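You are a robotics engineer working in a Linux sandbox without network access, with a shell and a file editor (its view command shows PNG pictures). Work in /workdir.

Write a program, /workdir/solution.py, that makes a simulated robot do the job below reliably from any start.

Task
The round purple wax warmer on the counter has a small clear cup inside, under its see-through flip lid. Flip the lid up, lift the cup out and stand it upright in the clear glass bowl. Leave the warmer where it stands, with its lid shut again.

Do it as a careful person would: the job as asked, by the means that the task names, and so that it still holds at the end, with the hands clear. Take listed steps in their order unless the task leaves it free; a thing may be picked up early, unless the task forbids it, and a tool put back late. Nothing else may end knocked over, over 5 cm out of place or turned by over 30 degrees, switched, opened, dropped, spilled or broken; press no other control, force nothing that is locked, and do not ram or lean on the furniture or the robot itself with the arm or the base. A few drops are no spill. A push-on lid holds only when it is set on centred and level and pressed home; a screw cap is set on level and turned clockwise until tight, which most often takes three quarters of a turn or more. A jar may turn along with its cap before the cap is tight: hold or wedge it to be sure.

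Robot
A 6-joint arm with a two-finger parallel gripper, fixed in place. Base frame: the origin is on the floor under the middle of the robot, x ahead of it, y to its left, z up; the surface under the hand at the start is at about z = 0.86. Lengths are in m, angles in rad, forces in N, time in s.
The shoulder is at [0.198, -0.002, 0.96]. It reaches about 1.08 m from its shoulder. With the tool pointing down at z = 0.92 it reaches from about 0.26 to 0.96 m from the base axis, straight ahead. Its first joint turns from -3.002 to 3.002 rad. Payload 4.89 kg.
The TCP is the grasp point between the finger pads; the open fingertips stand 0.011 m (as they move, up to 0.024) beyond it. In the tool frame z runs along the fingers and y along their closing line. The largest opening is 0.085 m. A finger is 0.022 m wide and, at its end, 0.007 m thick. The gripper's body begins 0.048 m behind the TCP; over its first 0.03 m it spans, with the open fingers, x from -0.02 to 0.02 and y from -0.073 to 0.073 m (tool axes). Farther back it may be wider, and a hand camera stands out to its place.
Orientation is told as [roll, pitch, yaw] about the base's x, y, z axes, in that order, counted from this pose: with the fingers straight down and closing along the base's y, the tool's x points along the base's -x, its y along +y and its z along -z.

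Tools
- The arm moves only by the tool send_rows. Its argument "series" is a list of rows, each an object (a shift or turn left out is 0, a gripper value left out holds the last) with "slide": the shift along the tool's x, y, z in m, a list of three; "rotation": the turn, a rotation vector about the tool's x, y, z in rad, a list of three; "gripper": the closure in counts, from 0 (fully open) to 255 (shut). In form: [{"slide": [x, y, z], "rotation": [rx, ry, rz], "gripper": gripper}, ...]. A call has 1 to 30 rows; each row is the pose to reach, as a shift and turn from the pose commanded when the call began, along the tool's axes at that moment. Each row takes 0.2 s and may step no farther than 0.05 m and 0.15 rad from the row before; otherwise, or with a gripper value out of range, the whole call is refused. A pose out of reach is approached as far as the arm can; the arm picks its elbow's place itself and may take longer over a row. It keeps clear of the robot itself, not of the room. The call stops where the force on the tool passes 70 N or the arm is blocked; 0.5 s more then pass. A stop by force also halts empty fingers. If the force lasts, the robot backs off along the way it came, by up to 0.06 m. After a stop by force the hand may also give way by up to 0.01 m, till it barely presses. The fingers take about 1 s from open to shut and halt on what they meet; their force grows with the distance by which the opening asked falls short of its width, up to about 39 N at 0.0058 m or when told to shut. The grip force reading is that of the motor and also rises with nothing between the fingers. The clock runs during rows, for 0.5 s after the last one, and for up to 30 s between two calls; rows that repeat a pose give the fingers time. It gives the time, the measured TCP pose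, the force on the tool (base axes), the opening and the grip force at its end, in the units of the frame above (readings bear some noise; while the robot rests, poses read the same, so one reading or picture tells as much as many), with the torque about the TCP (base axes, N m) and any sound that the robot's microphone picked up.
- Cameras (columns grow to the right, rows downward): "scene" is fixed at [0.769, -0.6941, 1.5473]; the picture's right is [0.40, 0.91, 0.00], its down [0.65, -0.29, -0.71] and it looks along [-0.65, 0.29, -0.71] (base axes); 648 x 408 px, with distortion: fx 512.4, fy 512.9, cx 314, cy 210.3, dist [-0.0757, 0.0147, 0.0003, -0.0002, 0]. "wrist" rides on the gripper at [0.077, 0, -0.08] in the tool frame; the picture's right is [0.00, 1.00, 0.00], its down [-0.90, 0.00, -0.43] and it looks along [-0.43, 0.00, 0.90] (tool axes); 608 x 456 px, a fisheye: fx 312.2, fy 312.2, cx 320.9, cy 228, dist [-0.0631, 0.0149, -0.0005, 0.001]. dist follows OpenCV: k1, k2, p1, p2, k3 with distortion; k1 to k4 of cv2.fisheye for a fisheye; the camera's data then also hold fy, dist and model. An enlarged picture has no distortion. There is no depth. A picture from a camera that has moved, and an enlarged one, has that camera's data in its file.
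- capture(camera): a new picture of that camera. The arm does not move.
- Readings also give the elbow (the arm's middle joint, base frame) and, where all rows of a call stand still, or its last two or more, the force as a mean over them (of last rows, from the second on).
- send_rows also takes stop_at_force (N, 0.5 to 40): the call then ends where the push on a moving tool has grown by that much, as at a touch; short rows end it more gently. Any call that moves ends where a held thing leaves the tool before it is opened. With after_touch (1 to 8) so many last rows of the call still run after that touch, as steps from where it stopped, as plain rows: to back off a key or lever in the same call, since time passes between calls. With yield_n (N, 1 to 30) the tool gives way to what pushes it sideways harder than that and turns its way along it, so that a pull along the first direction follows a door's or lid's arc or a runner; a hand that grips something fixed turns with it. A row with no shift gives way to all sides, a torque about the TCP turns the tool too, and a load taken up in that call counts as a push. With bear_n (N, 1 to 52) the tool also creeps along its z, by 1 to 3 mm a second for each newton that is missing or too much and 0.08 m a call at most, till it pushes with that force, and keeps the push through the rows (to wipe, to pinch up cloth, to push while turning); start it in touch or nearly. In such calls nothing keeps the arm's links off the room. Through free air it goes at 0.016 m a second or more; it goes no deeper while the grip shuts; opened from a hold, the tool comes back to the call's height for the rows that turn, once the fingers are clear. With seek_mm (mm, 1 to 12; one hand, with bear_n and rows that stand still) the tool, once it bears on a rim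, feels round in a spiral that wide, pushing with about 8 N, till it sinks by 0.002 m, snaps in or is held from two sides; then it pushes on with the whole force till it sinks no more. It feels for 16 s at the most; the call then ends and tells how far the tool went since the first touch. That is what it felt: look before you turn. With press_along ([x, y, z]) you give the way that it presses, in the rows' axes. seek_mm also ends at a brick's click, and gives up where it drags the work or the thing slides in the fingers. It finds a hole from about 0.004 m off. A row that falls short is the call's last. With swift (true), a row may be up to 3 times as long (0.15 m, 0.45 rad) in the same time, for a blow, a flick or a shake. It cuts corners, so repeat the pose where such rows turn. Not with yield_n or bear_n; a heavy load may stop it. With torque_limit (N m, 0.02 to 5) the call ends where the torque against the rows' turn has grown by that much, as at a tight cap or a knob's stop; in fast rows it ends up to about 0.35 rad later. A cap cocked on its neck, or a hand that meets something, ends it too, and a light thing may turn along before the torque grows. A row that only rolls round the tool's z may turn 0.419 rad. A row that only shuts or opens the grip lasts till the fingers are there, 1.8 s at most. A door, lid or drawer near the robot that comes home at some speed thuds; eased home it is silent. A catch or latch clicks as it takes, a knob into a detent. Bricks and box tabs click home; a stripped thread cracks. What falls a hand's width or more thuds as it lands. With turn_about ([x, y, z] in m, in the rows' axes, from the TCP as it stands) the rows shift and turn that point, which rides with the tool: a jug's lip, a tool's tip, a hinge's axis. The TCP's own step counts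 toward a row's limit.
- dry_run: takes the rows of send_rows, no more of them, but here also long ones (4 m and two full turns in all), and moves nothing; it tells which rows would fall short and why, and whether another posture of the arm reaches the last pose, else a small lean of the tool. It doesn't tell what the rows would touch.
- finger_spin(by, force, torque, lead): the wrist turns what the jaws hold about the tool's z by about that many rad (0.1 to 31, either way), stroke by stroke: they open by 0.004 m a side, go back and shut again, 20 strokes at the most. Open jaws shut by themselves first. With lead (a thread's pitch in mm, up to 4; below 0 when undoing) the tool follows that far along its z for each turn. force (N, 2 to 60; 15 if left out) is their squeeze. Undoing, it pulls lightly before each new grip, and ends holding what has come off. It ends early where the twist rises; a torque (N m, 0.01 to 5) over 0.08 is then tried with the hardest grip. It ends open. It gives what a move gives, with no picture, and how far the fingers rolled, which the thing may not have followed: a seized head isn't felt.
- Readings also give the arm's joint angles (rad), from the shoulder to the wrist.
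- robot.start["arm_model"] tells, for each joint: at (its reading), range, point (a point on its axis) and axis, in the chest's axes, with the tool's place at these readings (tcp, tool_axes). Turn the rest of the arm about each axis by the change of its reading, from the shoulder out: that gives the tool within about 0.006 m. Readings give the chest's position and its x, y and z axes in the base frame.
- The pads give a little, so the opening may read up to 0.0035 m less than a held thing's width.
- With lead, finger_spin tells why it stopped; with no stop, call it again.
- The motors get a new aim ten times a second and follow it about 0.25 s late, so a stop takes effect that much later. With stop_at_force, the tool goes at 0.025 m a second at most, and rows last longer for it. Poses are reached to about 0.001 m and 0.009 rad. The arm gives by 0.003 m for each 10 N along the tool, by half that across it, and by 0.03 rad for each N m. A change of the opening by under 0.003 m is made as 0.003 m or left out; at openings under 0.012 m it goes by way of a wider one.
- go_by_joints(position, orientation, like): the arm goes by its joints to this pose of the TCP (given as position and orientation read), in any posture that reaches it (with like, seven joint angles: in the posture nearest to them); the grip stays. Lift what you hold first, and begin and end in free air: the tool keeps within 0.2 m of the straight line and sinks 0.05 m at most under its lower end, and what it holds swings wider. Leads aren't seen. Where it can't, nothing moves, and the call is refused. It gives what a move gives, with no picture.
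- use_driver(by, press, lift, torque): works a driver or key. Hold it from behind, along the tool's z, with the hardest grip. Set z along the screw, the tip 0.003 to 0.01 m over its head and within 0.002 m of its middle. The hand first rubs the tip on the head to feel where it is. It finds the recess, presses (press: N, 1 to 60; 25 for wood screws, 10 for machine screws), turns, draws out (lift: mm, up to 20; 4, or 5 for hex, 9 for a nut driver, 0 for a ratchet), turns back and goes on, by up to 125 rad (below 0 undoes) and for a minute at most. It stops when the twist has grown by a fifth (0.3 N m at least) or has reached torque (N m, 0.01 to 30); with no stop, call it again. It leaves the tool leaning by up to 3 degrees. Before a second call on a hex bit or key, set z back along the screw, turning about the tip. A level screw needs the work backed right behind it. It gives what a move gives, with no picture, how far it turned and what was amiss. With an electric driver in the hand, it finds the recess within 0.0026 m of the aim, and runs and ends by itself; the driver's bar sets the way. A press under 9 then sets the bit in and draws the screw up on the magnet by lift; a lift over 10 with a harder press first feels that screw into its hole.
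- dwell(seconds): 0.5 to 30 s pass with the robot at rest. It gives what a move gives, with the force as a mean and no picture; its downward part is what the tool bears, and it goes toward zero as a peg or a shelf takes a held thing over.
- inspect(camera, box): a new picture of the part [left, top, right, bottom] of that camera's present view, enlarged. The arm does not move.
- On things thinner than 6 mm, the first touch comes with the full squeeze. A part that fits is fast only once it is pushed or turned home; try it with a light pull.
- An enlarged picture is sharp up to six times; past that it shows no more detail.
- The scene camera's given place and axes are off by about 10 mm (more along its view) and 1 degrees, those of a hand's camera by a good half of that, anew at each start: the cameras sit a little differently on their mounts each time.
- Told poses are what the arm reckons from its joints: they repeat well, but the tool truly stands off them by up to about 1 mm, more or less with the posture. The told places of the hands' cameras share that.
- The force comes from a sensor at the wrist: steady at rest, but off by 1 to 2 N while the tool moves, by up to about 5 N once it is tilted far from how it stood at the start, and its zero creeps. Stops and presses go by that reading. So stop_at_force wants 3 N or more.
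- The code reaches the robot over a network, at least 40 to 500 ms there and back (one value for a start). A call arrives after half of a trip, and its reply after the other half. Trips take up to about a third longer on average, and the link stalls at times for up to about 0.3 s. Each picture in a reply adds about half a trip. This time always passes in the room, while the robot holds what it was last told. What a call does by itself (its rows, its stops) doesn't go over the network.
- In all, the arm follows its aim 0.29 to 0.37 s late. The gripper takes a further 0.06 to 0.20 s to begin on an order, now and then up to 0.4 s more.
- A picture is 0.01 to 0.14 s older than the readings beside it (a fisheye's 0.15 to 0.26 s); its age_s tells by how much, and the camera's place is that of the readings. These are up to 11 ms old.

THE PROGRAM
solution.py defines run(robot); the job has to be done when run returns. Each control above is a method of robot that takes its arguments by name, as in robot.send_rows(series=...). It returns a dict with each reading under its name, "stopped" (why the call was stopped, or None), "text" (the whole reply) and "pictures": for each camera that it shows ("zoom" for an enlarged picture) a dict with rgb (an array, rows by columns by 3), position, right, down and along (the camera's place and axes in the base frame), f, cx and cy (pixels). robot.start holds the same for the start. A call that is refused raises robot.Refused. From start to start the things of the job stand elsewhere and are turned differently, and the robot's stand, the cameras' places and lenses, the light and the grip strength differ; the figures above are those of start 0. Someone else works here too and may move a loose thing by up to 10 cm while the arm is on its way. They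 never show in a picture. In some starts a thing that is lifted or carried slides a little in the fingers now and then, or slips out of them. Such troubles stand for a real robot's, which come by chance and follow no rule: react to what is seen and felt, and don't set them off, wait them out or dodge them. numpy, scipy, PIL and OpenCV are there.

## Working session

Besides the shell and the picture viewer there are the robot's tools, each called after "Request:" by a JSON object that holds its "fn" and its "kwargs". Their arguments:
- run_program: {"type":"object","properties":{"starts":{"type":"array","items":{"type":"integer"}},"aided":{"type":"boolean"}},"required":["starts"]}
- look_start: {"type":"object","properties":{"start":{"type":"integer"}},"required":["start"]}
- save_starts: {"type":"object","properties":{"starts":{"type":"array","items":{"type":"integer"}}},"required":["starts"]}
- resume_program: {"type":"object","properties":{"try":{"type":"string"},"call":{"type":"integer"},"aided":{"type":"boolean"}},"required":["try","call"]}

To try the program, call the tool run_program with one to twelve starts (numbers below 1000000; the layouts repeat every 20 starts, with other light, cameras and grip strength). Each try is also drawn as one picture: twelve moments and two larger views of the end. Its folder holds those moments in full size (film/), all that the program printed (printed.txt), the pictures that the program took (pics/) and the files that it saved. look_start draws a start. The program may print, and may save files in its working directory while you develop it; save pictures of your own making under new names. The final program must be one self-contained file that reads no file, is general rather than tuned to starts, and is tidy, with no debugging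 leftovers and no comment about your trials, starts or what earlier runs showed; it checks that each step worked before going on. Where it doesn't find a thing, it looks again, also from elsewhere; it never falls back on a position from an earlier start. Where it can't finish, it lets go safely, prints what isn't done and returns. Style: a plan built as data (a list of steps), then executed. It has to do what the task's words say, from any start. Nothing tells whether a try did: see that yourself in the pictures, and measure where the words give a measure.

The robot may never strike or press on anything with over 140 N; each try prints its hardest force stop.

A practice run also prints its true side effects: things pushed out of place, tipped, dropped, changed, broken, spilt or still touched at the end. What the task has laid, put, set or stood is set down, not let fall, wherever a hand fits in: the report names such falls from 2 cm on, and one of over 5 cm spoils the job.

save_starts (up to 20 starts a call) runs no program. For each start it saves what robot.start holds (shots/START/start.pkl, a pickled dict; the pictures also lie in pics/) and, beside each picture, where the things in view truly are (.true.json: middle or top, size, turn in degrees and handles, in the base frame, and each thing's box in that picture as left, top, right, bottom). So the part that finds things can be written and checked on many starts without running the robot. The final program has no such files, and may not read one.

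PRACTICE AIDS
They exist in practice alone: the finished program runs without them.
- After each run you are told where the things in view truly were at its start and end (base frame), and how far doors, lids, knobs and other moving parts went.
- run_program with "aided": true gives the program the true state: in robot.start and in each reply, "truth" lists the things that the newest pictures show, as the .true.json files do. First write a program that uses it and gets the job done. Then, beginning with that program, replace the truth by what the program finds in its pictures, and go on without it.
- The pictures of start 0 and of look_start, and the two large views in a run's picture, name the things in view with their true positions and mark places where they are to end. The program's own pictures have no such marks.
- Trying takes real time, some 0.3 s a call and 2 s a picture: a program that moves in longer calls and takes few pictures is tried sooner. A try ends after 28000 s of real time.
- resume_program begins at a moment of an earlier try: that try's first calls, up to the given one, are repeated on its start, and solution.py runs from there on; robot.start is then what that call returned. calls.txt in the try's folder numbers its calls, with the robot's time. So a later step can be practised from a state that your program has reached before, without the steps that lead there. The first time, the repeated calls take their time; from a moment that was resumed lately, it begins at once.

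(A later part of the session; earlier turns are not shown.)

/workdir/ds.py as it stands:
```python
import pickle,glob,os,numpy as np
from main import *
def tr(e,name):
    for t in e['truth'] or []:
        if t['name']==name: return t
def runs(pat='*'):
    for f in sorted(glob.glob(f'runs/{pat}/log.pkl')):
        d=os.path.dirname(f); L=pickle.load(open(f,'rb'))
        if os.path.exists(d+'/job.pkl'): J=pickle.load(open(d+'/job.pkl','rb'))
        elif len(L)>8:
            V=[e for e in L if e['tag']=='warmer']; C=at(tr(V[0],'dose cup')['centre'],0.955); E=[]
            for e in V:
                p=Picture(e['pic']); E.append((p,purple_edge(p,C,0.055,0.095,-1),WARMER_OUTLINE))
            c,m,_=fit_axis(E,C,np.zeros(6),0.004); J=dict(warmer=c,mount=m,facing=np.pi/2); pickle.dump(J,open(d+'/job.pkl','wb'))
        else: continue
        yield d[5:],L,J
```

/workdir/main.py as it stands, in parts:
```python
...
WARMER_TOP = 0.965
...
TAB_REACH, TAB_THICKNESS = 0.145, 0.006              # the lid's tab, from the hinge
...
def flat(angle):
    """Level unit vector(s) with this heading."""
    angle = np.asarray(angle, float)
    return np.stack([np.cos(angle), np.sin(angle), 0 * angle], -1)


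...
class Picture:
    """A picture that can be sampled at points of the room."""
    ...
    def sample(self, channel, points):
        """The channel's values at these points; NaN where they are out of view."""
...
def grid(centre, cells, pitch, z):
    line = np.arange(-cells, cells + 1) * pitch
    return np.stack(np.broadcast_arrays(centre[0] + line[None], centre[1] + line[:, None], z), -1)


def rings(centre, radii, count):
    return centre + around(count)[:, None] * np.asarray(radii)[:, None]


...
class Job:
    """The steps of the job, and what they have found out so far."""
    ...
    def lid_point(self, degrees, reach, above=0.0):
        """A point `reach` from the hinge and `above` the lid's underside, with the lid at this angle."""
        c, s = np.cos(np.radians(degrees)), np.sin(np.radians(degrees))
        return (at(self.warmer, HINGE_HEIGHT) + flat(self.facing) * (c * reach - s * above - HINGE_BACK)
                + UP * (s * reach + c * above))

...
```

Request:
{"fn": "run_program", "kwargs": {"starts": [32,100,101,102,103,104,105,106,107,108,109,110]}}

```text
start 32: the program ran to its end; ended at 89 s after 52 calls; force stops 0; side effects: none; picture: runs/019_start32/film.png
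truly, at the start (base frame, m): dose cup middle [0.42, -0.72, 0.934], turned 0.0 degrees; glass blending bowl middle [0.261, -0.449, 0.885], turned -36.0 degrees; wax warmer lid middle [0.42, -0.719, 0.973], turned to -0.0 degrees (shut 0.0, open 105.0); hair dryer middle [-0.308, -0.65, 0.978], turned 180.0 degrees; nail polish bottle middle [-0.154, -0.976, 1.218], turned -179.0 degrees; nail polish bottle middle [-0.301, -0.961, 1.218], turned -175.0 degrees; nail polish cap middle [-0.154, -0.976, 1.253], turned -179.0 degrees; brush drying rack middle [-0.06, -0.65, 0.932], turned 180.0 degrees; hair dryer cord middle [-0.293, -0.835, 0.874]; nail polish cap middle [-0.301, -0.961, 1.253], turned -175.0 degrees; hair dryer stand middle [-0.32, -0.65, 0.897], turned 180.0 degrees; nail polish bottle middle [-0.001, -0.972, 1.218], turned 179.0 degrees; nail polish cap middle [-0.001, -0.972, 1.253], turned 179.0 degrees; powder brush middle [-0.22, -0.48, 0.867], turned -90.0 degrees; hair dryer plug middle [-0.52, -0.911, 1.03], turned -180.0 degrees; makeup sponge middle [-0.09, -0.47, 0.882]
truly, at the end (base frame, m): dose cup middle [0.257, -0.447, 0.885], turned -4.0 degrees; glass blending bowl middle [0.261, -0.449, 0.885], turned -36.0 degrees; wax warmer lid middle [0.42, -0.719, 0.973], turned to -0.0 degrees (shut 0.0, open 105.0); wax warmer plug middle [0.41, -0.911, 1.03], turned -180.0 degrees; towel warmer plug middle [0.48, -0.911, 1.03], turned -180.0 degrees; facial steamer plug middle [0.34, -0.911, 1.03], turned -180.0 degrees; wax warmer middle [0.42, -0.714, 0.912], turned -180.0 degrees; bath oil jar middle [0.455, -0.955, 1.238], turned 177.0 degrees; bath oil jar lid middle [0.455, -0.955, 1.273], turned 177.0 degrees; wax warmer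 dial middle [0.42, -0.619, 0.888], turned to 0.0 degrees (shut 0.0, open 140.0); wax warmer cord middle [0.413, -0.872, 0.906]; bath oil jar middle [0.277, -0.981, 1.238], turned 174.0 degrees; bath oil jar lid middle [0.277, -0.981, 1.273], turned 174.0 degrees; wax puck middle [0.403, -0.545, 0.871], turned -173.0 degrees; wax puck middle [0.454, -0.537, 0.871], turned -173.0 degrees; towel warmer cord middle [0.531, -0.875, 0.894]
truly, parts that move: wax warmer lid turns from 0 (shut) to 105 (open) degrees: -0 at the start, -0 to 102.7 on the way, -0 at the end; wax warmer dial turns from 0 (shut) to 140 (open) degrees: 0 at the start, 0 to 0 on the way, 0 at the end; facial steamer switch turns from 0 (shut) to 44 (open) degrees: -0 at the start, -0 to -0 on the way, -0 at the end; towel warmer door turns from 0 (shut) to 110 (open) degrees: 0 at the start, 0 to 0 on the way, 0 at the end; top left counter drawer slides from 0 (shut) to 359 (open) mm: 0 at the start, 0 to 0 on the way, 0 at the end
Done: the cup stands in the bowl and the warmer's lid is shut.
openings [0.0472] mount z -0.0133 t 88.9 warmer [ 0.4185 -0.7215] facing 90

start 100: the program ran to its end; ended at 105 s after 49 calls; force stops 0; side effects: none; picture: runs/019_start100/film.png
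truly, at the start (base frame, m): dose cup middle [0.42, -0.67, 0.934], turned 0.0 degrees; glass blending bowl middle [0.27, -0.4, 0.885], turned -169.0 degrees; wax warmer lid middle [0.42, -0.669, 0.973], turned to -0.0 degrees (shut 0.0, open 105.0); wax puck middle [0.419, -0.448, 0.871], turned -173.0 degrees; wax puck dish middle [0.425, -0.47, 0.867], turned -173.0 degrees; wax puck middle [0.454, -0.487, 0.871], turned -173.0 degrees; towel warmer door middle [0.759, -0.518, 1.019], turned to 0.0 degrees (shut 0.0, open 110.0); wax puck middle [0.403, -0.495, 0.871], turned -173.0 degrees
truly, at the end (base frame, m): dose cup middle [0.271, -0.4, 0.885], turned -2.0 degrees; glass blending bowl middle [0.27, -0.4, 0.885], turned -169.0 degrees; wax warmer lid middle [0.42, -0.669, 0.973], turned to -0.0 degrees (shut 0.0, open 105.0); wax warmer plug middle [0.41, -0.861, 1.03], turned -180.0 degrees; towel warmer plug middle [0.48, -0.861, 1.03], turned -180.0 degrees; facial steamer plug middle [0.34, -0.861, 1.03], turned -180.0 degrees; bath oil jar middle [0.455, -0.905, 1.238], turned 177.0 degrees; wax warmer middle [0.42, -0.664, 0.912], turned -180.0 degrees; bath oil jar lid middle [0.455, -0.905, 1.273], turned 177.0 degrees; wax warmer dial middle [0.42, -0.569, 0.888], turned to 0.0 degrees (shut 0.0, open 140.0); wax warmer cord middle [0.413, -0.822, 0.906]; bath oil jar middle [0.277, -0.931, 1.238], turned 174.0 degrees; bath oil jar lid middle [0.277, -0.931, 1.273], turned 174.0 degrees; towel warmer cord middle [0.531, -0.825, 0.894]; wax puck middle [0.403, -0.495, 0.871], turned -173.0 degrees; wax puck middle [0.454, -0.487, 0.871], turned -173.0 degrees
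truly, parts that move: wax warmer lid turns from 0 (shut) to 105 (open) degrees: -0 at the start, -0 to 102.5 on the way, -0 at the end; towel warmer door turns from 0 (shut) to 110 (open) degrees: 0 at the start, 0 to 0 on the way, 0 at the end; wax warmer dial turns from 0 (shut) to 140 (open) degrees: 0 at the start, 0 to 0 on the way, 0 at the end; facial steamer switch turns from 0 (shut) to 44 (open) degrees: -0 at the start, -0 to -0 on the way, -0 at the end; top left counter drawer slides from 0 (shut) to 359 (open) mm: 0 at the start, 0 to 0 on the way, 0 at the end
Done: the cup stands in the bowl and the warmer's lid is shut.
openings [0.0472, 0.0476] mount z 0.0039 t 104.6 warmer [ 0.4207 -0.671 ] facing 90

start 101: the program ran to its end; ended at 129 s after 54 calls; force stops 0; side effects: none; picture: runs/019_start101/film.png
truly, at the start (base frame, m): dose cup middle [0.37, -0.72, 0.934], turned 0.0 degrees; glass blending bowl middle [0.218, -0.488, 0.885], turned 58.0 degrees; wax warmer lid middle [0.37, -0.719, 0.973], turned to -0.0 degrees (shut 0.0, open 105.0); towel warmer door middle [0.709, -0.568, 1.019], turned to 0.0 degrees (shut 0.0, open 110.0); wax puck middle [0.369, -0.498, 0.871], turned -173.0 degrees
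truly, at the end (base frame, m): dose cup middle [0.37, -0.72, 0.934], turned 0.0 degrees; glass blending bowl middle [0.218, -0.488, 0.885], turned 58.0 degrees; wax warmer lid middle [0.37, -0.719, 0.973], turned to -0.0 degrees (shut 0.0, open 105.0); wax warmer plug middle [0.36, -0.911, 1.03], turned -180.0 degrees; towel warmer plug middle [0.43, -0.911, 1.03], turned -180.0 degrees; facial steamer plug middle [0.29, -0.911, 1.03], turned -180.0 degrees; wax warmer middle [0.37, -0.714, 0.912], turned -180.0 degrees; wax warmer dial middle [0.37, -0.619, 0.888], turned to 0.0 degrees (shut 0.0, open 140.0); wax warmer cord middle [0.363, -0.872, 0.906]; bath oil jar middle [0.227, -0.981, 1.238], turned 174.0 degrees; towel warmer cord middle [0.481, -0.875, 0.894]; wax puck middle [0.353, -0.545, 0.871], turned -173.0 degrees; wax puck middle [0.404, -0.537, 0.871], turned -173.0 degrees; facial steamer cord middle [0.231, -0.874, 0.887]; facial steamer middle [0.135, -0.74, 0.977], turned -180.0 degrees; wax puck dish middle [0.375, -0.52, 0.867], turned -173.0 degrees
truly, parts that move: wax warmer lid turns from 0 (shut) to 105 (open) degrees: -0 at the start, -0 to 102.2 on the way, -0 at the end; towel warmer door turns from 0 (shut) to 110 (open) degrees: 0 at the start, 0 to 0 on the way, 0 at the end; wax warmer dial turns from 0 (shut) to 140 (open) degrees: 0 at the start, 0 to 0 on the way, 0 at the end; facial steamer switch turns from 0 (shut) to 44 (open) degrees: -0 at the start, -0 to -0 on the way, -0 at the end; top left counter drawer slides from 0 (shut) to 359 (open) mm: 0 at the start, 0 to 0 on the way, 0 at the end
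Setback while trying to flip the lid up: the lid still covers the well
Setback while trying to flip the lid up: the lid still covers the well
Setback while trying to flip the lid up: the lid still covers the well
Setback while trying to flip the lid up: the lid still covers the well
Not done: the cup does not stand in the bowl.
openings [] mount z -0.0018 t 128.5 warmer [ 0.3701 -0.7205] facing 89

start 102: the program ran to its end; ended at 90 s after 49 calls; force stops 0; side effects: none; picture: runs/019_start102/film.png
truly, at the start (base frame, m): dose cup middle [0.47, -0.67, 0.934], turned 0.0 degrees; glass blending bowl middle [0.273, -0.411, 0.885], turned -150.0 degrees; wax warmer lid middle [0.47, -0.669, 0.973], turned to -0.0 degrees (shut 0.0, open 105.0); wax puck middle [0.469, -0.448, 0.871], turned -173.0 degrees; tumbler middle [0.13, -0.44, 0.908], turned 180.0 degrees; wax puck dish middle [0.475, -0.47, 0.867], turned -173.0 degrees; wax puck middle [0.453, -0.495, 0.871], turned -173.0 degrees; wax puck middle [0.504, -0.487, 0.871], turned -173.0 degrees; wax warmer dial middle [0.47, -0.569, 0.888], turned to 0.0 degrees (shut 0.0, open 140.0); facial steamer switch middle [0.24, -0.611, 0.886], turned to -0.0 degrees (shut 0.0, open 44.0)
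truly, at the end (base frame, m): dose cup middle [0.272, -0.41, 0.885], turned 0.0 degrees; glass blending bowl middle [0.273, -0.411, 0.885], turned -149.0 degrees; wax warmer lid middle [0.47, -0.669, 0.973], turned to -0.0 degrees (shut 0.0, open 105.0); wax warmer plug middle [0.46, -0.861, 1.03], turned -180.0 degrees; towel warmer plug middle [0.53, -0.861, 1.03], turned -180.0 degrees; facial steamer plug middle [0.39, -0.861, 1.03], turned -180.0 degrees; wax warmer middle [0.47, -0.664, 0.912], turned -180.0 degrees; wax warmer dial middle [0.47, -0.569, 0.888], turned to 0.0 degrees (shut 0.0, open 140.0); wax warmer cord middle [0.463, -0.822, 0.906]; wax puck middle [0.453, -0.495, 0.871], turned -173.0 degrees; towel warmer cord middle [0.581, -0.825, 0.894]; wax puck middle [0.504, -0.487, 0.871], turned -173.0 degrees; facial steamer middle [0.235, -0.69, 0.977], turned -180.0 degrees; facial steamer cord middle [0.331, -0.824, 0.887]; wax puck dish middle [0.475, -0.47, 0.867], turned -173.0 degrees; wax puck middle [0.469, -0.448, 0.871], turned -173.0 degrees
truly, parts that move: wax warmer lid turns from 0 (shut) to 105 (open) degrees: -0 at the start, -0 to 101.9 on the way, -0 at the end; wax warmer dial turns from 0 (shut) to 140 (open) degrees: 0 at the start, 0 to 0 on the way, 0 at the end; facial steamer switch turns from 0 (shut) to 44 (open) degrees: -0 at the start, -0 to -0 on the way, -0 at the end; towel warmer door turns from 0 (shut) to 110 (open) degrees: 0 at the start, 0 to 0 on the way, 0 at the end; top left counter drawer slides from 0 (shut) to 359 (open) mm: 0 at the start, 0 to 0 on the way, 0 at the end
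Done: the cup stands in the bowl and the warmer's lid is shut.
openings [0.0476] mount z 0.001 t 89.3 warmer [ 0.4686 -0.6688] facing 90

start 103: the program ran to its end; ended at 87 s after 49 calls; force stops 0; side effects: none; picture: runs/019_start103/film.png
truly, at the start (base frame, m): dose cup middle [0.47, -0.77, 0.934], turned 0.0 degrees; glass blending bowl middle [0.293, -0.519, 0.885], turned 157.0 degrees; wax warmer lid middle [0.47, -0.769, 0.973], turned to -0.0 degrees (shut 0.0, open 105.0); makeup sponge middle [0.01, -0.52, 0.882]; tumbler middle [0.13, -0.54, 0.908], turned 180.0 degrees; makeup sponge middle [-0.04, -0.52, 0.882]; brush drying rack middle [-0.01, -0.7, 0.932], turned 180.0 degrees; powder brush middle [-0.17, -0.53, 0.867], turned -90.0 degrees; foundation brush middle [-0.17, -0.49, 0.866], turned -90.0 degrees; hair dryer middle [-0.258, -0.7, 0.978], turned 180.0 degrees; facial steamer switch middle [0.24, -0.711, 0.886], turned to -0.0 degrees (shut 0.0, open 44.0); facial steamer middle [0.235, -0.79, 0.977], turned -180.0 degrees; hair dryer stand middle [-0.27, -0.7, 0.897], turned 180.0 degrees
truly, at the end (base frame, m): dose cup middle [0.293, -0.518, 0.885], turned 1.0 degrees; glass blending bowl middle [0.293, -0.519, 0.885], turned 157.0 degrees; wax warmer lid middle [0.47, -0.769, 0.973], turned to -0.0 degrees (shut 0.0, open 105.0); wax warmer plug middle [0.46, -0.961, 1.03], turned -180.0 degrees; wax warmer middle [0.47, -0.764, 0.912], turned -180.0 degrees; facial steamer plug middle [0.39, -0.961, 1.03], turned -180.0 degrees; towel warmer plug middle [0.53, -0.961, 1.03], turned -180.0 degrees; wax warmer dial middle [0.47, -0.669, 0.888], turned to 0.0 degrees (shut 0.0, open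 140.0); wax warmer cord middle [0.463, -0.922, 0.906]; wax puck middle [0.453, -0.595, 0.871], turned -173.0 degrees; wax puck middle [0.504, -0.587, 0.871], turned -173.0 degrees; wax puck dish middle [0.475, -0.57, 0.867], turned -173.0 degrees; facial steamer middle [0.235, -0.79, 0.977], turned -180.0 degrees; wax puck middle [0.469, -0.548, 0.871], turned -173.0 degrees; facial steamer switch middle [0.24, -0.711, 0.886], turned to -0.0 degrees (shut 0.0, open 44.0); towel warmer cord middle [0.581, -0.925, 0.894]
truly, parts that move: wax warmer lid turns from 0 (shut) to 105 (open) degrees: -0 at the start, -0 to 101.5 on the way, -0 at the end; facial steamer switch turns from 0 (shut) to 44 (open) degrees: -0 at the start, -0 to -0 on the way, -0 at the end; wax warmer dial turns from 0 (shut) to 140 (open) degrees: 0 at the start, 0 to 0 on the way, 0 at the end; towel warmer door turns from 0 (shut) to 110 (open) degrees: 0 at the start, 0 to 0 on the way, 0 at the end; top left counter drawer slides from 0 (shut) to 359 (open) mm: 0 at the start, 0 to 0 on the way, 0 at the end
Done: the cup stands in the bowl and the warmer's lid is shut.
openings [0.0475] mount z -0.0046 t 86.8 warmer [ 0.4701 -0.7699] facing 90

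start 104: the program ran to its end; ended at 103 s after 49 calls; force stops 0; side effects: none; picture: runs/019_start104/film.png
truly, at the start (base frame, m): dose cup middle [0.42, -0.72, 0.934], turned 0.0 degrees; glass blending bowl middle [0.228, -0.496, 0.885], turned 150.0 degrees; wax warmer lid middle [0.42, -0.719, 0.973], turned to -0.0 degrees (shut 0.0, open 105.0); brush drying rack middle [-0.06, -0.65, 0.932], turned 180.0 degrees; nail polish bottle middle [-0.001, -0.972, 1.218], turned 179.0 degrees; nail polish cap middle [-0.001, -0.972, 1.253], turned 179.0 degrees; hair dryer middle [-0.308, -0.65, 0.978], turned 180.0 degrees; hair dryer switch middle [-0.32, -0.623, 0.974], turned to -0.0 degrees (shut 0.0, open 44.0); nail polish bottle middle [0.125, -0.975, 1.218], turned 179.0 degrees; hair dryer cord middle [-0.293, -0.835, 0.874]; facial steamer middle [0.185, -0.74, 0.977], turned -180.0 degrees; nail polish cap middle [0.125, -0.975, 1.253], turned 179.0 degrees; hair dryer stand middle [-0.32, -0.65, 0.897], turned 180.0 degrees; facial steamer switch middle [0.19, -0.661, 0.886], turned to -0.0 degrees (shut 0.0, open 44.0); makeup sponge middle [-0.09, -0.47, 0.882]; makeup sponge middle [-0.04, -0.47, 0.882]
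truly, at the end (base frame, m): dose cup middle [0.225, -0.496, 0.885], turned 1.0 degrees; glass blending bowl middle [0.228, -0.496, 0.885], turned 150.0 degrees; wax warmer lid middle [0.42, -0.719, 0.973], turned to -0.0 degrees (shut 0.0, open 105.0); wax warmer plug middle [0.41, -0.911, 1.03], turned -180.0 degrees; towel warmer plug middle [0.48, -0.911, 1.03], turned -180.0 degrees; facial steamer plug middle [0.34, -0.911, 1.03], turned -180.0 degrees; wax warmer middle [0.42, -0.714, 0.912], turned -180.0 degrees; bath oil jar middle [0.455, -0.955, 1.238], turned 177.0 degrees; bath oil jar lid middle [0.455, -0.955, 1.273], turned 177.0 degrees; wax warmer dial middle [0.42, -0.619, 0.888], turned to 0.0 degrees (shut 0.0, open 140.0); wax warmer cord middle [0.413, -0.872, 0.906]; bath oil jar middle [0.277, -0.981, 1.238], turned 174.0 degrees; bath oil jar lid middle [0.277, -0.981, 1.273], turned 174.0 degrees; wax puck middle [0.403, -0.545, 0.871], turned -173.0 degrees; towel warmer cord middle [0.531, -0.875, 0.894]; wax puck middle [0.454, -0.537, 0.871], turned -173.0 degrees
truly, parts that move: wax warmer lid turns from 0 (shut) to 105 (open) degrees: -0 at the start, -0 to 103.2 on the way, -0 at the end; hair dryer switch turns from 0 (shut) to 44 (open) degrees: -0 at the start, -0 to -0 on the way, -0 at the end; facial steamer switch turns from 0 (shut) to 44 (open) degrees: -0 at the start, -0 to -0 on the way, -0 at the end; wax warmer dial turns from 0 (shut) to 140 (open) degrees: 0 at the start, 0 to 0 on the way, 0 at the end; towel warmer door turns from 0 (shut) to 110 (open) degrees: 0 at the start, 0 to 0 on the way, 0 at the end; top left counter drawer slides from 0 (shut) to 359 (open) mm: 0 at the start, 0 to 0 on the way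, 0 at the end
Done: the cup stands in the bowl and the warmer's lid is shut.
openings [0.0472] mount z -0.0003 t 102.4 warmer [ 0.4187 -0.721 ] facing 90

start 105: the program ran to its end; ended at 93 s after 49 calls; force stops 0; side effects: none; picture: runs/019_start105/film.png
truly, at the start (base frame, m): dose cup middle [0.47, -0.72, 0.934], turned 0.0 degrees; glass blending bowl middle [0.31, -0.486, 0.885], turned 62.0 degrees; wax warmer lid middle [0.47, -0.719, 0.973], turned to -0.0 degrees (shut 0.0, open 105.0); hair dryer middle [-0.258, -0.65, 0.978], turned 180.0 degrees; hair dryer cord middle [-0.243, -0.835, 0.874]; hair dryer stand middle [-0.27, -0.65, 0.897], turned 180.0 degrees; brush drying rack middle [-0.01, -0.65, 0.932], turned 180.0 degrees; nail polish bottle middle [-0.104, -0.976, 1.218], turned -179.0 degrees; powder brush middle [-0.17, -0.48, 0.867], turned -90.0 degrees; hair dryer plug middle [-0.47, -0.911, 1.03], turned -180.0 degrees; nail polish bottle middle [0.049, -0.972, 1.218], turned 179.0 degrees; makeup sponge middle [-0.04, -0.47, 0.882]; nail polish cap middle [0.049, -0.972, 1.253], turned 179.0 degrees; foundation brush middle [-0.17, -0.44, 0.866], turned -90.0 degrees; makeup sponge middle [0.01, -0.47, 0.882]; facial steamer middle [0.235, -0.74, 0.977], turned -180.0 degrees
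truly, at the end (base frame, m): dose cup middle [0.309, -0.484, 0.885], turned 0.0 degrees; glass blending bowl middle [0.31, -0.486, 0.885], turned 63.0 degrees; wax warmer lid middle [0.47, -0.719, 0.973], turned to -0.0 degrees (shut 0.0, open 105.0); wax warmer plug middle [0.46, -0.911, 1.03], turned -180.0 degrees; towel warmer plug middle [0.53, -0.911, 1.03], turned -180.0 degrees; facial steamer plug middle [0.39, -0.911, 1.03], turned -180.0 degrees; wax warmer middle [0.47, -0.714, 0.912], turned -180.0 degrees; wax warmer dial middle [0.47, -0.619, 0.888], turned to 0.0 degrees (shut 0.0, open 140.0); wax warmer cord middle [0.463, -0.872, 0.906]; wax puck middle [0.453, -0.545, 0.871], turned -173.0 degrees; wax puck middle [0.504, -0.537, 0.871], turned -173.0 degrees; towel warmer cord middle [0.581, -0.875, 0.894]; facial steamer middle [0.235, -0.74, 0.977], turned -180.0 degrees; wax puck dish middle [0.475, -0.52, 0.867], turned -173.0 degrees; facial steamer cord middle [0.331, -0.874, 0.887]; wax puck middle [0.469, -0.498, 0.871], turned -173.0 degrees
truly, parts that move: wax warmer lid turns from 0 (shut) to 105 (open) degrees: -0 at the start, -0 to 102 on the way, -0 at the end; wax warmer dial turns from 0 (shut) to 140 (open) degrees: 0 at the start, 0 to 0 on the way, 0 at the end; facial steamer switch turns from 0 (shut) to 44 (open) degrees: -0 at the start, -0 to -0 on the way, -0 at the end; towel warmer door turns from 0 (shut) to 110 (open) degrees: 0 at the start, 0 to 0 on the way, 0 at the end; top left counter drawer slides from 0 (shut) to 359 (open) mm: 0 at the start, 0 to 0 on the way, 0 at the end
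Done: the cup stands in the bowl and the warmer's lid is shut.
openings [0.0476] mount z -0.0008 t 92.3 warmer [ 0.4687 -0.721 ] facing 90

start 106: the program ran to its end; ended at 93 s after 49 calls; force stops 0; side effects: none; picture: runs/019_start106/film.png
truly, at the start (base frame, m): dose cup middle [0.47, -0.72, 0.934], turned 0.0 degrees; glass blending bowl middle [0.272, -0.472, 0.885], turned 176.0 degrees; wax warmer lid middle [0.47, -0.719, 0.973], turned to -0.0 degrees (shut 0.0, open 105.0); tumbler middle [0.13, -0.49, 0.908], turned 180.0 degrees; makeup sponge middle [0.01, -0.47, 0.882]; makeup sponge middle [-0.04, -0.47, 0.882]; facial steamer switch middle [0.24, -0.661, 0.886], turned to -0.0 degrees (shut 0.0, open 44.0); brush drying rack middle [-0.01, -0.65, 0.932], turned 180.0 degrees; facial steamer middle [0.235, -0.74, 0.977], turned -180.0 degrees; powder brush middle [-0.17, -0.48, 0.867], turned -90.0 degrees; foundation brush middle [-0.17, -0.44, 0.866], turned -90.0 degrees; wax puck middle [0.453, -0.545, 0.871], turned -173.0 degrees; wax puck middle [0.469, -0.498, 0.871], turned -173.0 degrees; wax puck dish middle [0.475, -0.52, 0.867], turned -173.0 degrees; wax warmer dial middle [0.47, -0.619, 0.888], turned to 0.0 degrees (shut 0.0, open 140.0); wax puck middle [0.504, -0.537, 0.871], turned -173.0 degrees
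truly, at the end (base frame, m): dose cup middle [0.271, -0.471, 0.885], turned 6.0 degrees; glass blending bowl middle [0.272, -0.472, 0.885], turned 176.0 degrees; wax warmer lid middle [0.47, -0.719, 0.973], turned to -0.0 degrees (shut 0.0, open 105.0); wax warmer plug middle [0.46, -0.911, 1.03], turned -180.0 degrees; towel warmer plug middle [0.53, -0.911, 1.03], turned -180.0 degrees; facial steamer plug middle [0.39, -0.911, 1.03], turned -180.0 degrees; wax warmer middle [0.47, -0.714, 0.912], turned -180.0 degrees; wax warmer dial middle [0.47, -0.619, 0.888], turned to 0.0 degrees (shut 0.0, open 140.0); wax warmer cord middle [0.463, -0.872, 0.906]; bath oil jar middle [0.327, -0.981, 1.238], turned 174.0 degrees; wax puck middle [0.453, -0.545, 0.871], turned -173.0 degrees; wax puck middle [0.504, -0.537, 0.871], turned -173.0 degrees; towel warmer cord middle [0.581, -0.875, 0.894]; facial steamer middle [0.235, -0.74, 0.977], turned -180.0 degrees; wax puck dish middle [0.475, -0.52, 0.867], turned -173.0 degrees; facial steamer cord middle [0.331, -0.874, 0.887]
truly, parts that move: wax warmer lid turns from 0 (shut) to 105 (open) degrees: -0 at the start, -0 to 101.6 on the way, -0 at the end; facial steamer switch turns from 0 (shut) to 44 (open) degrees: -0 at the start, -0 to -0 on the way, -0 at the end; wax warmer dial turns from 0 (shut) to 140 (open) degrees: 0 at the start, 0 to 0 on the way, 0 at the end; top left counter drawer slides from 0 (shut) to 359 (open) mm: 0 at the start, 0 to 0 on the way, 0 at the end
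Done: the cup stands in the bowl and the warmer's lid is shut.
openings [0.0477] mount z -0.004 t 93.0 warmer [ 0.4685 -0.7193] facing 90

start 107: the program ran to its end; ended at 92 s after 49 calls; force stops 0; side effects: none; picture: runs/019_start107/film.png
truly, at the start (base frame, m): dose cup middle [0.42, -0.72, 0.934], turned 0.0 degrees; glass blending bowl middle [0.219, -0.531, 0.885], turned -62.0 degrees; wax warmer lid middle [0.42, -0.719, 0.973], turned to -0.0 degrees (shut 0.0, open 105.0); tumbler middle [0.08, -0.49, 0.908], turned 180.0 degrees; facial steamer switch middle [0.19, -0.661, 0.886], turned to -0.0 degrees (shut 0.0, open 44.0); makeup sponge middle [-0.04, -0.47, 0.882]; facial steamer middle [0.185, -0.74, 0.977], turned -180.0 degrees; makeup sponge middle [-0.09, -0.47, 0.882]; brush drying rack middle [-0.06, -0.65, 0.932], turned 180.0 degrees; wax puck middle [0.403, -0.545, 0.871], turned -173.0 degrees; wax puck middle [0.419, -0.498, 0.871], turned -173.0 degrees; wax puck dish middle [0.425, -0.52, 0.867], turned -173.0 degrees; wax warmer dial middle [0.42, -0.619, 0.888], turned to 0.0 degrees (shut 0.0, open 140.0); wax puck middle [0.454, -0.537, 0.871], turned -173.0 degrees; powder brush middle [-0.22, -0.48, 0.867], turned -90.0 degrees; wax warmer middle [0.42, -0.714, 0.912], turned -180.0 degrees
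truly, at the end (base frame, m): dose cup middle [0.221, -0.532, 0.885], turned 0.0 degrees; glass blending bowl middle [0.219, -0.531, 0.885], turned -62.0 degrees; wax warmer lid middle [0.42, -0.719, 0.973], turned to -0.0 degrees (shut 0.0, open 105.0); wax warmer plug middle [0.41, -0.911, 1.03], turned -180.0 degrees; towel warmer plug middle [0.48, -0.911, 1.03], turned -180.0 degrees; facial steamer plug middle [0.34, -0.911, 1.03], turned -180.0 degrees; wax warmer middle [0.42, -0.714, 0.912], turned -180.0 degrees; wax warmer dial middle [0.42, -0.619, 0.888], turned to 0.0 degrees (shut 0.0, open 140.0); wax warmer cord middle [0.413, -0.872, 0.906]; wax puck middle [0.403, -0.545, 0.871], turned -173.0 degrees; towel warmer cord middle [0.531, -0.875, 0.894]; wax puck middle [0.454, -0.537, 0.871], turned -173.0 degrees; facial steamer middle [0.185, -0.74, 0.977], turned -180.0 degrees; facial steamer cord middle [0.281, -0.874, 0.887]; wax puck dish middle [0.425, -0.52, 0.867], turned -173.0 degrees; wax puck middle [0.419, -0.498, 0.871], turned -173.0 degrees
truly, parts that move: wax warmer lid turns from 0 (shut) to 105 (open) degrees: -0 at the start, -0 to 102.6 on the way, -0 at the end; facial steamer switch turns from 0 (shut) to 44 (open) degrees: -0 at the start, -0 to -0 on the way, -0 at the end; wax warmer dial turns from 0 (shut) to 140 (open) degrees: 0 at the start, 0 to 0 on the way, 0 at the end; towel warmer door turns from 0 (shut) to 110 (open) degrees: 0 at the start, 0 to 0 on the way, 0 at the end
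Done: the cup stands in the bowl and the warmer's lid is shut.
openings [0.0473] mount z -0.0021 t 92.3 warmer [ 0.4197 -0.7216] facing 90

start 108: the program ran to its end; ended at 99 s after 49 calls; force stops 0; side effects: none; picture: runs/019_start108/film.png
truly, at the start (base frame, m): dose cup middle [0.42, -0.67, 0.934], turned 0.0 degrees; glass blending bowl middle [0.287, -0.464, 0.885], turned -177.0 degrees; wax warmer lid middle [0.42, -0.669, 0.973], turned to -0.0 degrees (shut 0.0, open 105.0); wax warmer dial middle [0.42, -0.569, 0.888], turned to 0.0 degrees (shut 0.0, open 140.0); wax puck middle [0.403, -0.495, 0.871], turned -173.0 degrees; wax warmer middle [0.42, -0.664, 0.912], turned -180.0 degrees; wax puck middle [0.419, -0.448, 0.871], turned -173.0 degrees; wax puck middle [0.454, -0.487, 0.871], turned -173.0 degrees; wax puck dish middle [0.425, -0.47, 0.867], turned -173.0 degrees; facial steamer switch middle [0.19, -0.611, 0.886], turned to -0.0 degrees (shut 0.0, open 44.0); facial steamer middle [0.185, -0.69, 0.977], turned -180.0 degrees; facial steamer plug middle [0.34, -0.861, 1.03], turned -180.0 degrees; wax warmer plug middle [0.41, -0.861, 1.03], turned -180.0 degrees; wax warmer cord middle [0.413, -0.822, 0.906]; towel warmer plug middle [0.48, -0.861, 1.03], turned -180.0 degrees; tumbler middle [0.08, -0.44, 0.908], turned 180.0 degrees
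truly, at the end (base frame, m): dose cup middle [0.287, -0.463, 0.885], turned -1.0 degrees; glass blending bowl middle [0.287, -0.464, 0.885], turned -177.0 degrees; wax warmer lid middle [0.42, -0.669, 0.973], turned to -0.0 degrees (shut 0.0, open 105.0); wax warmer plug middle [0.41, -0.861, 1.03], turned -180.0 degrees; towel warmer plug middle [0.48, -0.861, 1.03], turned -180.0 degrees; facial steamer plug middle [0.34, -0.861, 1.03], turned -180.0 degrees; wax warmer middle [0.42, -0.664, 0.912], turned -180.0 degrees; wax warmer dial middle [0.42, -0.569, 0.888], turned to 0.0 degrees (shut 0.0, open 140.0); wax warmer cord middle [0.413, -0.822, 0.906]; bath oil jar middle [0.277, -0.931, 1.238], turned 174.0 degrees; towel warmer cord middle [0.531, -0.825, 0.894]; wax puck middle [0.403, -0.495, 0.871], turned -173.0 degrees; wax puck middle [0.454, -0.487, 0.871], turned -173.0 degrees; facial steamer cord middle [0.281, -0.824, 0.887]; facial steamer middle [0.185, -0.69, 0.977], turned -180.0 degrees; wax puck dish middle [0.425, -0.47, 0.867], turned -173.0 degrees
truly, parts that move: wax warmer lid turns from 0 (shut) to 105 (open) degrees: -0 at the start, -0 to 101.8 on the way, -0 at the end; wax warmer dial turns from 0 (shut) to 140 (open) degrees: 0 at the start, 0 to 0 on the way, 0 at the end; facial steamer switch turns from 0 (shut) to 44 (open) degrees: -0 at the start, -0 to -0 on the way, -0 at the end; towel warmer door turns from 0 (shut) to 110 (open) degrees: 0 at the start, 0 to 0 on the way, 0 at the end
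Done: the cup stands in the bowl and the warmer's lid is shut.
openings [0.0475] mount z 0.0005 t 98.2 warmer [ 0.4198 -0.6685] facing 91

start 109: the program ran to its end; ended at 87 s after 49 calls; force stops 0; side effects: none; picture: runs/019_start109/film.png
truly, at the start (base frame, m): dose cup middle [0.42, -0.72, 0.934], turned 0.0 degrees; glass blending bowl middle [0.204, -0.578, 0.885], turned -107.0 degrees; wax warmer lid middle [0.42, -0.719, 0.973], turned to -0.0 degrees (shut 0.0, open 105.0); brush drying rack middle [-0.06, -0.65, 0.932], turned 180.0 degrees; tumbler middle [0.08, -0.49, 0.908], turned 180.0 degrees; makeup sponge middle [-0.04, -0.47, 0.882]; makeup sponge middle [-0.09, -0.47, 0.882]; facial steamer middle [0.185, -0.74, 0.977], turned -180.0 degrees; facial steamer switch middle [0.19, -0.661, 0.886], turned to -0.0 degrees (shut 0.0, open 44.0); powder brush middle [-0.22, -0.48, 0.867], turned -90.0 degrees; hair dryer middle [-0.308, -0.65, 0.978], turned 180.0 degrees; foundation brush middle [-0.22, -0.44, 0.866], turned -90.0 degrees; hair dryer stand middle [-0.32, -0.65, 0.897], turned 180.0 degrees; nail polish bottle middle [-0.001, -0.972, 1.218], turned 179.0 degrees; nail polish bottle middle [0.125, -0.975, 1.218], turned 179.0 degrees
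truly, at the end (base frame, m): dose cup middle [0.205, -0.577, 0.885], turned 0.0 degrees; glass blending bowl middle [0.204, -0.578, 0.885], turned -107.0 degrees; wax warmer lid middle [0.42, -0.719, 0.973], turned to -0.0 degrees (shut 0.0, open 105.0); wax warmer plug middle [0.41, -0.911, 1.03], turned -180.0 degrees; towel warmer plug middle [0.48, -0.911, 1.03], turned -180.0 degrees; facial steamer plug middle [0.34, -0.911, 1.03], turned -180.0 degrees; wax warmer middle [0.42, -0.714, 0.912], turned -180.0 degrees; wax warmer dial middle [0.42, -0.619, 0.888], turned to 0.0 degrees (shut 0.0, open 140.0); wax warmer cord middle [0.413, -0.872, 0.906]; wax puck middle [0.403, -0.545, 0.871], turned -173.0 degrees; towel warmer cord middle [0.531, -0.875, 0.894]; wax puck middle [0.454, -0.537, 0.871], turned -173.0 degrees; facial steamer middle [0.185, -0.74, 0.977], turned -180.0 degrees; facial steamer cord middle [0.281, -0.874, 0.887]; wax puck dish middle [0.425, -0.52, 0.867], turned -173.0 degrees; wax puck middle [0.419, -0.498, 0.871], turned -173.0 degrees
truly, parts that move: wax warmer lid turns from 0 (shut) to 105 (open) degrees: -0 at the start, -0 to 102.7 on the way, -0 at the end; facial steamer switch turns from 0 (shut) to 44 (open) degrees: -0 at the start, -0 to -0 on the way, -0 at the end; wax warmer dial turns from 0 (shut) to 140 (open) degrees: 0 at the start, 0 to 0 on the way, 0 at the end; towel warmer door turns from 0 (shut) to 110 (open) degrees: 0 at the start, 0 to 0 on the way, 0 at the end
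Done: the cup stands in the bowl and the warmer's lid is shut.
openings [0.0472] mount z -0.0083 t 87.3 warmer [ 0.42   -0.7213] facing 90

start 110: the program ran to its end; ended at 97 s after 49 calls; force stops 0; side effects: none; picture: runs/019_start110/film.png
truly, at the start (base frame, m): dose cup middle [0.37, -0.67, 0.934], turned 0.0 degrees; glass blending bowl middle [0.147, -0.484, 0.885], turned 81.0 degrees; wax warmer lid middle [0.37, -0.669, 0.973], turned to -0.0 degrees (shut 0.0, open 105.0); wax puck middle [0.369, -0.448, 0.871], turned -173.0 degrees; wax puck middle [0.404, -0.487, 0.871], turned -173.0 degrees; wax puck dish middle [0.375, -0.47, 0.867], turned -173.0 degrees; wax puck middle [0.353, -0.495, 0.871], turned -173.0 degrees; wax warmer dial middle [0.37, -0.569, 0.888], turned to 0.0 degrees (shut 0.0, open 140.0); towel warmer door middle [0.709, -0.518, 1.019], turned to 0.0 degrees (shut 0.0, open 110.0); wax warmer middle [0.37, -0.664, 0.912], turned -180.0 degrees; towel warmer middle [0.71, -0.67, 0.99], turned -180.0 degrees; facial steamer switch middle [0.14, -0.611, 0.886], turned to -0.0 degrees (shut 0.0, open 44.0)
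truly, at the end (base frame, m): dose cup middle [0.147, -0.484, 0.885], turned 0.0 degrees; glass blending bowl middle [0.147, -0.484, 0.885], turned 81.0 degrees; wax warmer lid middle [0.37, -0.669, 0.973], turned to -0.0 degrees (shut 0.0, open 105.0); wax warmer plug middle [0.36, -0.861, 1.03], turned -180.0 degrees; towel warmer plug middle [0.43, -0.861, 1.03], turned -180.0 degrees; facial steamer plug middle [0.29, -0.861, 1.03], turned -180.0 degrees; wax warmer middle [0.37, -0.664, 0.912], turned -180.0 degrees; wax warmer dial middle [0.37, -0.569, 0.888], turned to 0.0 degrees (shut 0.0, open 140.0); wax warmer cord middle [0.363, -0.822, 0.906]; towel warmer cord middle [0.481, -0.825, 0.894]; wax puck middle [0.353, -0.495, 0.871], turned -173.0 degrees; wax puck middle [0.404, -0.487, 0.871], turned -173.0 degrees; facial steamer cord middle [0.231, -0.824, 0.887]; facial steamer middle [0.135, -0.69, 0.977], turned -180.0 degrees; wax puck dish middle [0.375, -0.47, 0.867], turned -173.0 degrees; wax puck middle [0.369, -0.448, 0.871], turned -173.0 degrees
truly, parts that move: wax warmer lid turns from 0 (shut) to 105 (open) degrees: -0 at the start, -0 to 102.5 on the way, -0 at the end; wax warmer dial turns from 0 (shut) to 140 (open) degrees: 0 at the start, 0 to 0 on the way, 0 at the end; towel warmer door turns from 0 (shut) to 110 (open) degrees: 0 at the start, 0 to 0 on the way, 0 at the end; facial steamer switch turns from 0 (shut) to 44 (open) degrees: -0 at the start, -0 to -0 on the way, -0 at the end
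Done: the cup stands in the bowl and the warmer's lid is shut.
openings [0.0475] mount z 0.0026 t 96.6 warmer [ 0.3699 -0.6717] facing 90
```

```bash
cd /workdir && cat > w8.py <<'E'
from ds import *
import sys
ims=[]
for n,L,J in runs(sys.argv[1]):
    W=J['warmer']
    if J['facing'] is None: continue
    row=[]
    for tag in ('open_lid/view_warmer','check_lid_open/view_warmer','shut_lid/view_warmer','check_lid_shut/view_warmer','check_lid_open','check_lid_shut'):
        V=[e for e in L if e['tag']==tag]
        if not V: continue
        e=V[0]; p=Picture(e['pic'],J['mount']); g=grid(W,100,0.001,WARMER_TOP)
        rgb=np.stack([p.sample(e['pic']['rgb'][...,k].astype(np.float32),g) for k in (2,1,0)],-1); pu=p.sample(p.purple,g)
        f=lambda a,lo,hi: cv2.cvtColor(np.nan_to_num((a-lo)/(hi-lo)*255).clip(0,255).astype(np.uint8),cv2.COLOR_GRAY2BGR)
        row+= [np.nan_to_num(rgb).astype(np.uint8),f(pu,-0.1,0.3)]
        well, top = (p.sample(p.purple, rings(W, radii, 60)) for radii in (np.linspace(0.005, 0.042, 8), np.linspace(0.053, 0.065, 4)))
        print(n,tag,np.nanpercentile(well,[20,50,80]).round(3),np.nanmedian(top).round(3),(np.nanpercentile(well,80)/max(np.nanmedian(top),.1)).round(2))
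    ims.append(np.hstack(row[:4]))
cv2.imwrite('m.png',np.vstack(ims[:4]))
E
python w8.py '019_start10[01]'
```

```text
019_start100 open_lid/view_warmer [0.108 0.173 0.217] 0.266 0.82
019_start100 check_lid_open/view_warmer [-0.011 -0.004  0.008] 0.2 0.04
019_start100 shut_lid/view_warmer [-0.012  0.002  0.011] 0.201 0.06
019_start100 check_lid_shut/view_warmer [0.075 0.156 0.218] 0.266 0.82
019_start101 open_lid/view_warmer [0.192 0.279 0.304] 0.26 1.17
019_start101 check_lid_open/view_warmer [0.073 0.095 0.116] 0.255 0.45
019_start101 shut_lid/view_warmer [0.079 0.095 0.115] 0.255 0.45
019_start101 check_lid_shut/view_warmer [0.188 0.281 0.304] 0.261 1.16
```

View /workdir/m.png

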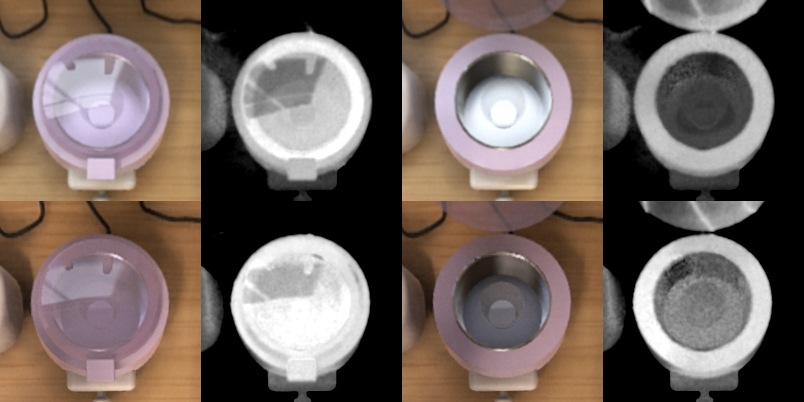

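```bash
cd /workdir && cat > w9.py <<'E'
from ds import *
import sys
class R: start={}
for n,L,J in runs('01[23489]*'):
    W=J['warmer']
    if J['facing'] is None: continue
    j=Job(R); j.__dict__.update(J); out=[]
    for tags in (('open_lid/view_warmer',),('check_lid_open/view_warmer','check_lid_open'),('check_lid_shut/view_warmer','check_lid_shut')):
        V=[e for e in L if e['tag'] in tags]
        if not V: out.append('      -      '); continue
        p=Picture(V[0]['pic'],J['mount'])
        well, top = (p.sample(p.purple, rings(W, radii, 60)) for radii in (np.linspace(0.005, 0.042, 8), np.linspace(0.053, 0.065, 4)))
        across = np.linspace(-0.008, 0.008, 5)[:, None] * flat(j.facing + np.pi / 2)
        tab=np.median(p.sample(p.purple,np.array([j.lid_point(0,r,TAB_THICKNESS)+across for r in (0.141,0.143)])))
        up=p.sample(p.purple,np.array([j.lid_point(d,TAB_REACH-0.008)+across for d in range(92,108,2)])).min(1).max()
        out.append('w%.2f t%.2f tab%.2f up%.2f'%(np.nanpercentile(well,80),np.nanmedian(top),tab,up))
    print(n[4:].ljust(9),' | '.join(out))
E
python w9.py
```

```text
start10         -       | w-0.01 t0.20 tab0.10 up0.23 | w0.21 t0.26 tab0.19 up-0.01
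start3          -       | w0.01 t0.16 tab0.12 up0.17 | w0.18 t0.21 tab0.14 up-0.08
start11         -       | w0.01 t0.18 tab0.11 up0.21 | w0.13 t0.26 tab0.15 up0.01
start12         -       | w0.01 t0.21 tab0.14 up0.21 | w0.22 t0.27 tab0.21 up-0.03
start13         -       | w0.04 t0.23 tab0.11 up0.20 | w0.25 t0.26 tab0.24 up-0.02
start14         -       | w0.02 t0.18 tab0.12 up0.19 | w0.21 t0.22 tab0.19 up-0.06
start15         -       | w0.01 t0.17 tab0.13 up0.23 | w0.14 t0.27 tab0.16 up-0.01
start16         -       | w0.01 t0.20 tab0.12 up0.13 | w0.23 t0.21 tab0.21 up-0.04
start17         -       | w0.03 t0.18 tab0.12 up0.16 | w0.23 t0.25 tab0.19 up-0.07
start18         -       | w0.05 t0.23 tab0.08 up0.20 |       -      
start19         -       | w0.00 t0.16 tab0.08 up0.20 | w0.13 t0.27 tab0.14 up-0.00
start9          -       | w-0.00 t0.20 tab0.15 up0.21 | w0.21 t0.25 tab0.19 up-0.03
start18         -       | w0.05 t0.23 tab0.09 up0.19 | w0.25 t0.28 tab0.18 up0.04
start20         -       | w-0.01 t0.18 tab0.12 up0.21 | w0.19 t0.22 tab0.17 up-0.05
start22         -       | w-0.04 t0.14 tab0.05 up0.17 | w0.17 t0.21 tab0.14 up-0.09
start23         -       | w-0.00 t0.19 tab0.17 up0.23 | w0.20 t0.24 tab0.18 up-0.03
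start24         -       | w0.00 t0.17 tab0.11 up0.18 | w0.11 t0.26 tab0.15 up-0.02
start25         -       | w0.04 t0.23 tab0.17 up0.19 | w0.24 t0.26 tab0.23 up-0.01
start26         -       | w0.01 t0.21 tab0.18 up0.24 | w0.22 t0.26 tab0.21 up-0.01
start27         -       | w0.03 t0.21 tab0.14 up0.17 | w0.26 t0.25 tab0.21 up-0.03
start28         -       | w0.00 t0.17 tab0.05 up0.18 | w0.12 t0.26 tab0.15 up-0.01
start29         -       | w0.04 t0.20 tab0.12 up0.14 | w0.24 t0.26 tab0.21 up-0.04
start30         -       | w0.03 t0.22 tab0.09 up0.18 | w0.24 t0.27 tab0.21 up0.04
start13   w0.25 t0.26 tab0.24 up-0.01 | w0.04 t0.23 tab0.11 up0.20 | w0.25 t0.26 tab0.24 up-0.02
start21   w0.21 t0.24 tab0.19 up-0.04 | w0.01 t0.19 tab0.07 up0.20 | w0.22 t0.24 tab0.19 up-0.04
start23   w0.20 t0.25 tab0.19 up-0.03 | w-0.00 t0.19 tab0.17 up0.22 | w0.21 t0.25 tab0.18 up-0.03
start100  w0.22 t0.27 tab0.20 up-0.03 | w0.01 t0.20 tab0.06 up0.19 | w0.22 t0.27 tab0.20 up-0.04
start101  w0.30 t0.26 tab0.26 up0.00 | w0.12 t0.26 tab0.15 up0.17 | w0.30 t0.26 tab0.26 up0.01
start102  w0.22 t0.24 tab0.19 up-0.06 | w-0.00 t0.18 tab0.06 up0.18 | w0.23 t0.24 tab0.19 up-0.04
start103  w0.18 t0.22 tab0.15 up-0.05 | w-0.01 t0.18 tab0.16 up0.21 | w0.18 t0.22 tab0.15 up-0.05
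start104  w0.15 t0.31 tab0.20 up0.04 | w0.04 t0.23 tab0.16 up0.23 | w0.14 t0.31 tab0.21 up0.04
start105  w0.20 t0.25 tab0.18 up-0.03 | w0.00 t0.19 tab0.15 up0.20 | w0.20 t0.25 tab0.19 up-0.02
start106  w0.22 t0.24 tab0.17 up-0.02 | w0.04 t0.20 tab0.17 up0.17 | w0.22 t0.24 tab0.17 up-0.01
start107  w0.16 t0.26 tab0.16 up-0.01 | w0.00 t0.17 tab0.13 up0.22 | w0.13 t0.27 tab0.17 up0.00
start108  w0.23 t0.23 tab0.22 up-0.02 | w0.03 t0.21 tab0.13 up0.16 | w0.24 t0.23 tab0.21 up-0.02
start109  w0.16 t0.25 tab0.16 up-0.01 | w0.00 t0.17 tab0.13 up0.20 | w0.13 t0.25 tab0.16 up-0.02
start110  w0.18 t0.20 tab0.16 up-0.07 | w-0.04 t0.15 tab0.03 up0.14 | w0.18 t0.20 tab0.16 up-0.10
start32   w0.26 t0.22 tab0.24 up-0.06 | w0.05 t0.21 tab0.08 up0.06 | w0.26 t0.22 tab0.23 up-0.02
```

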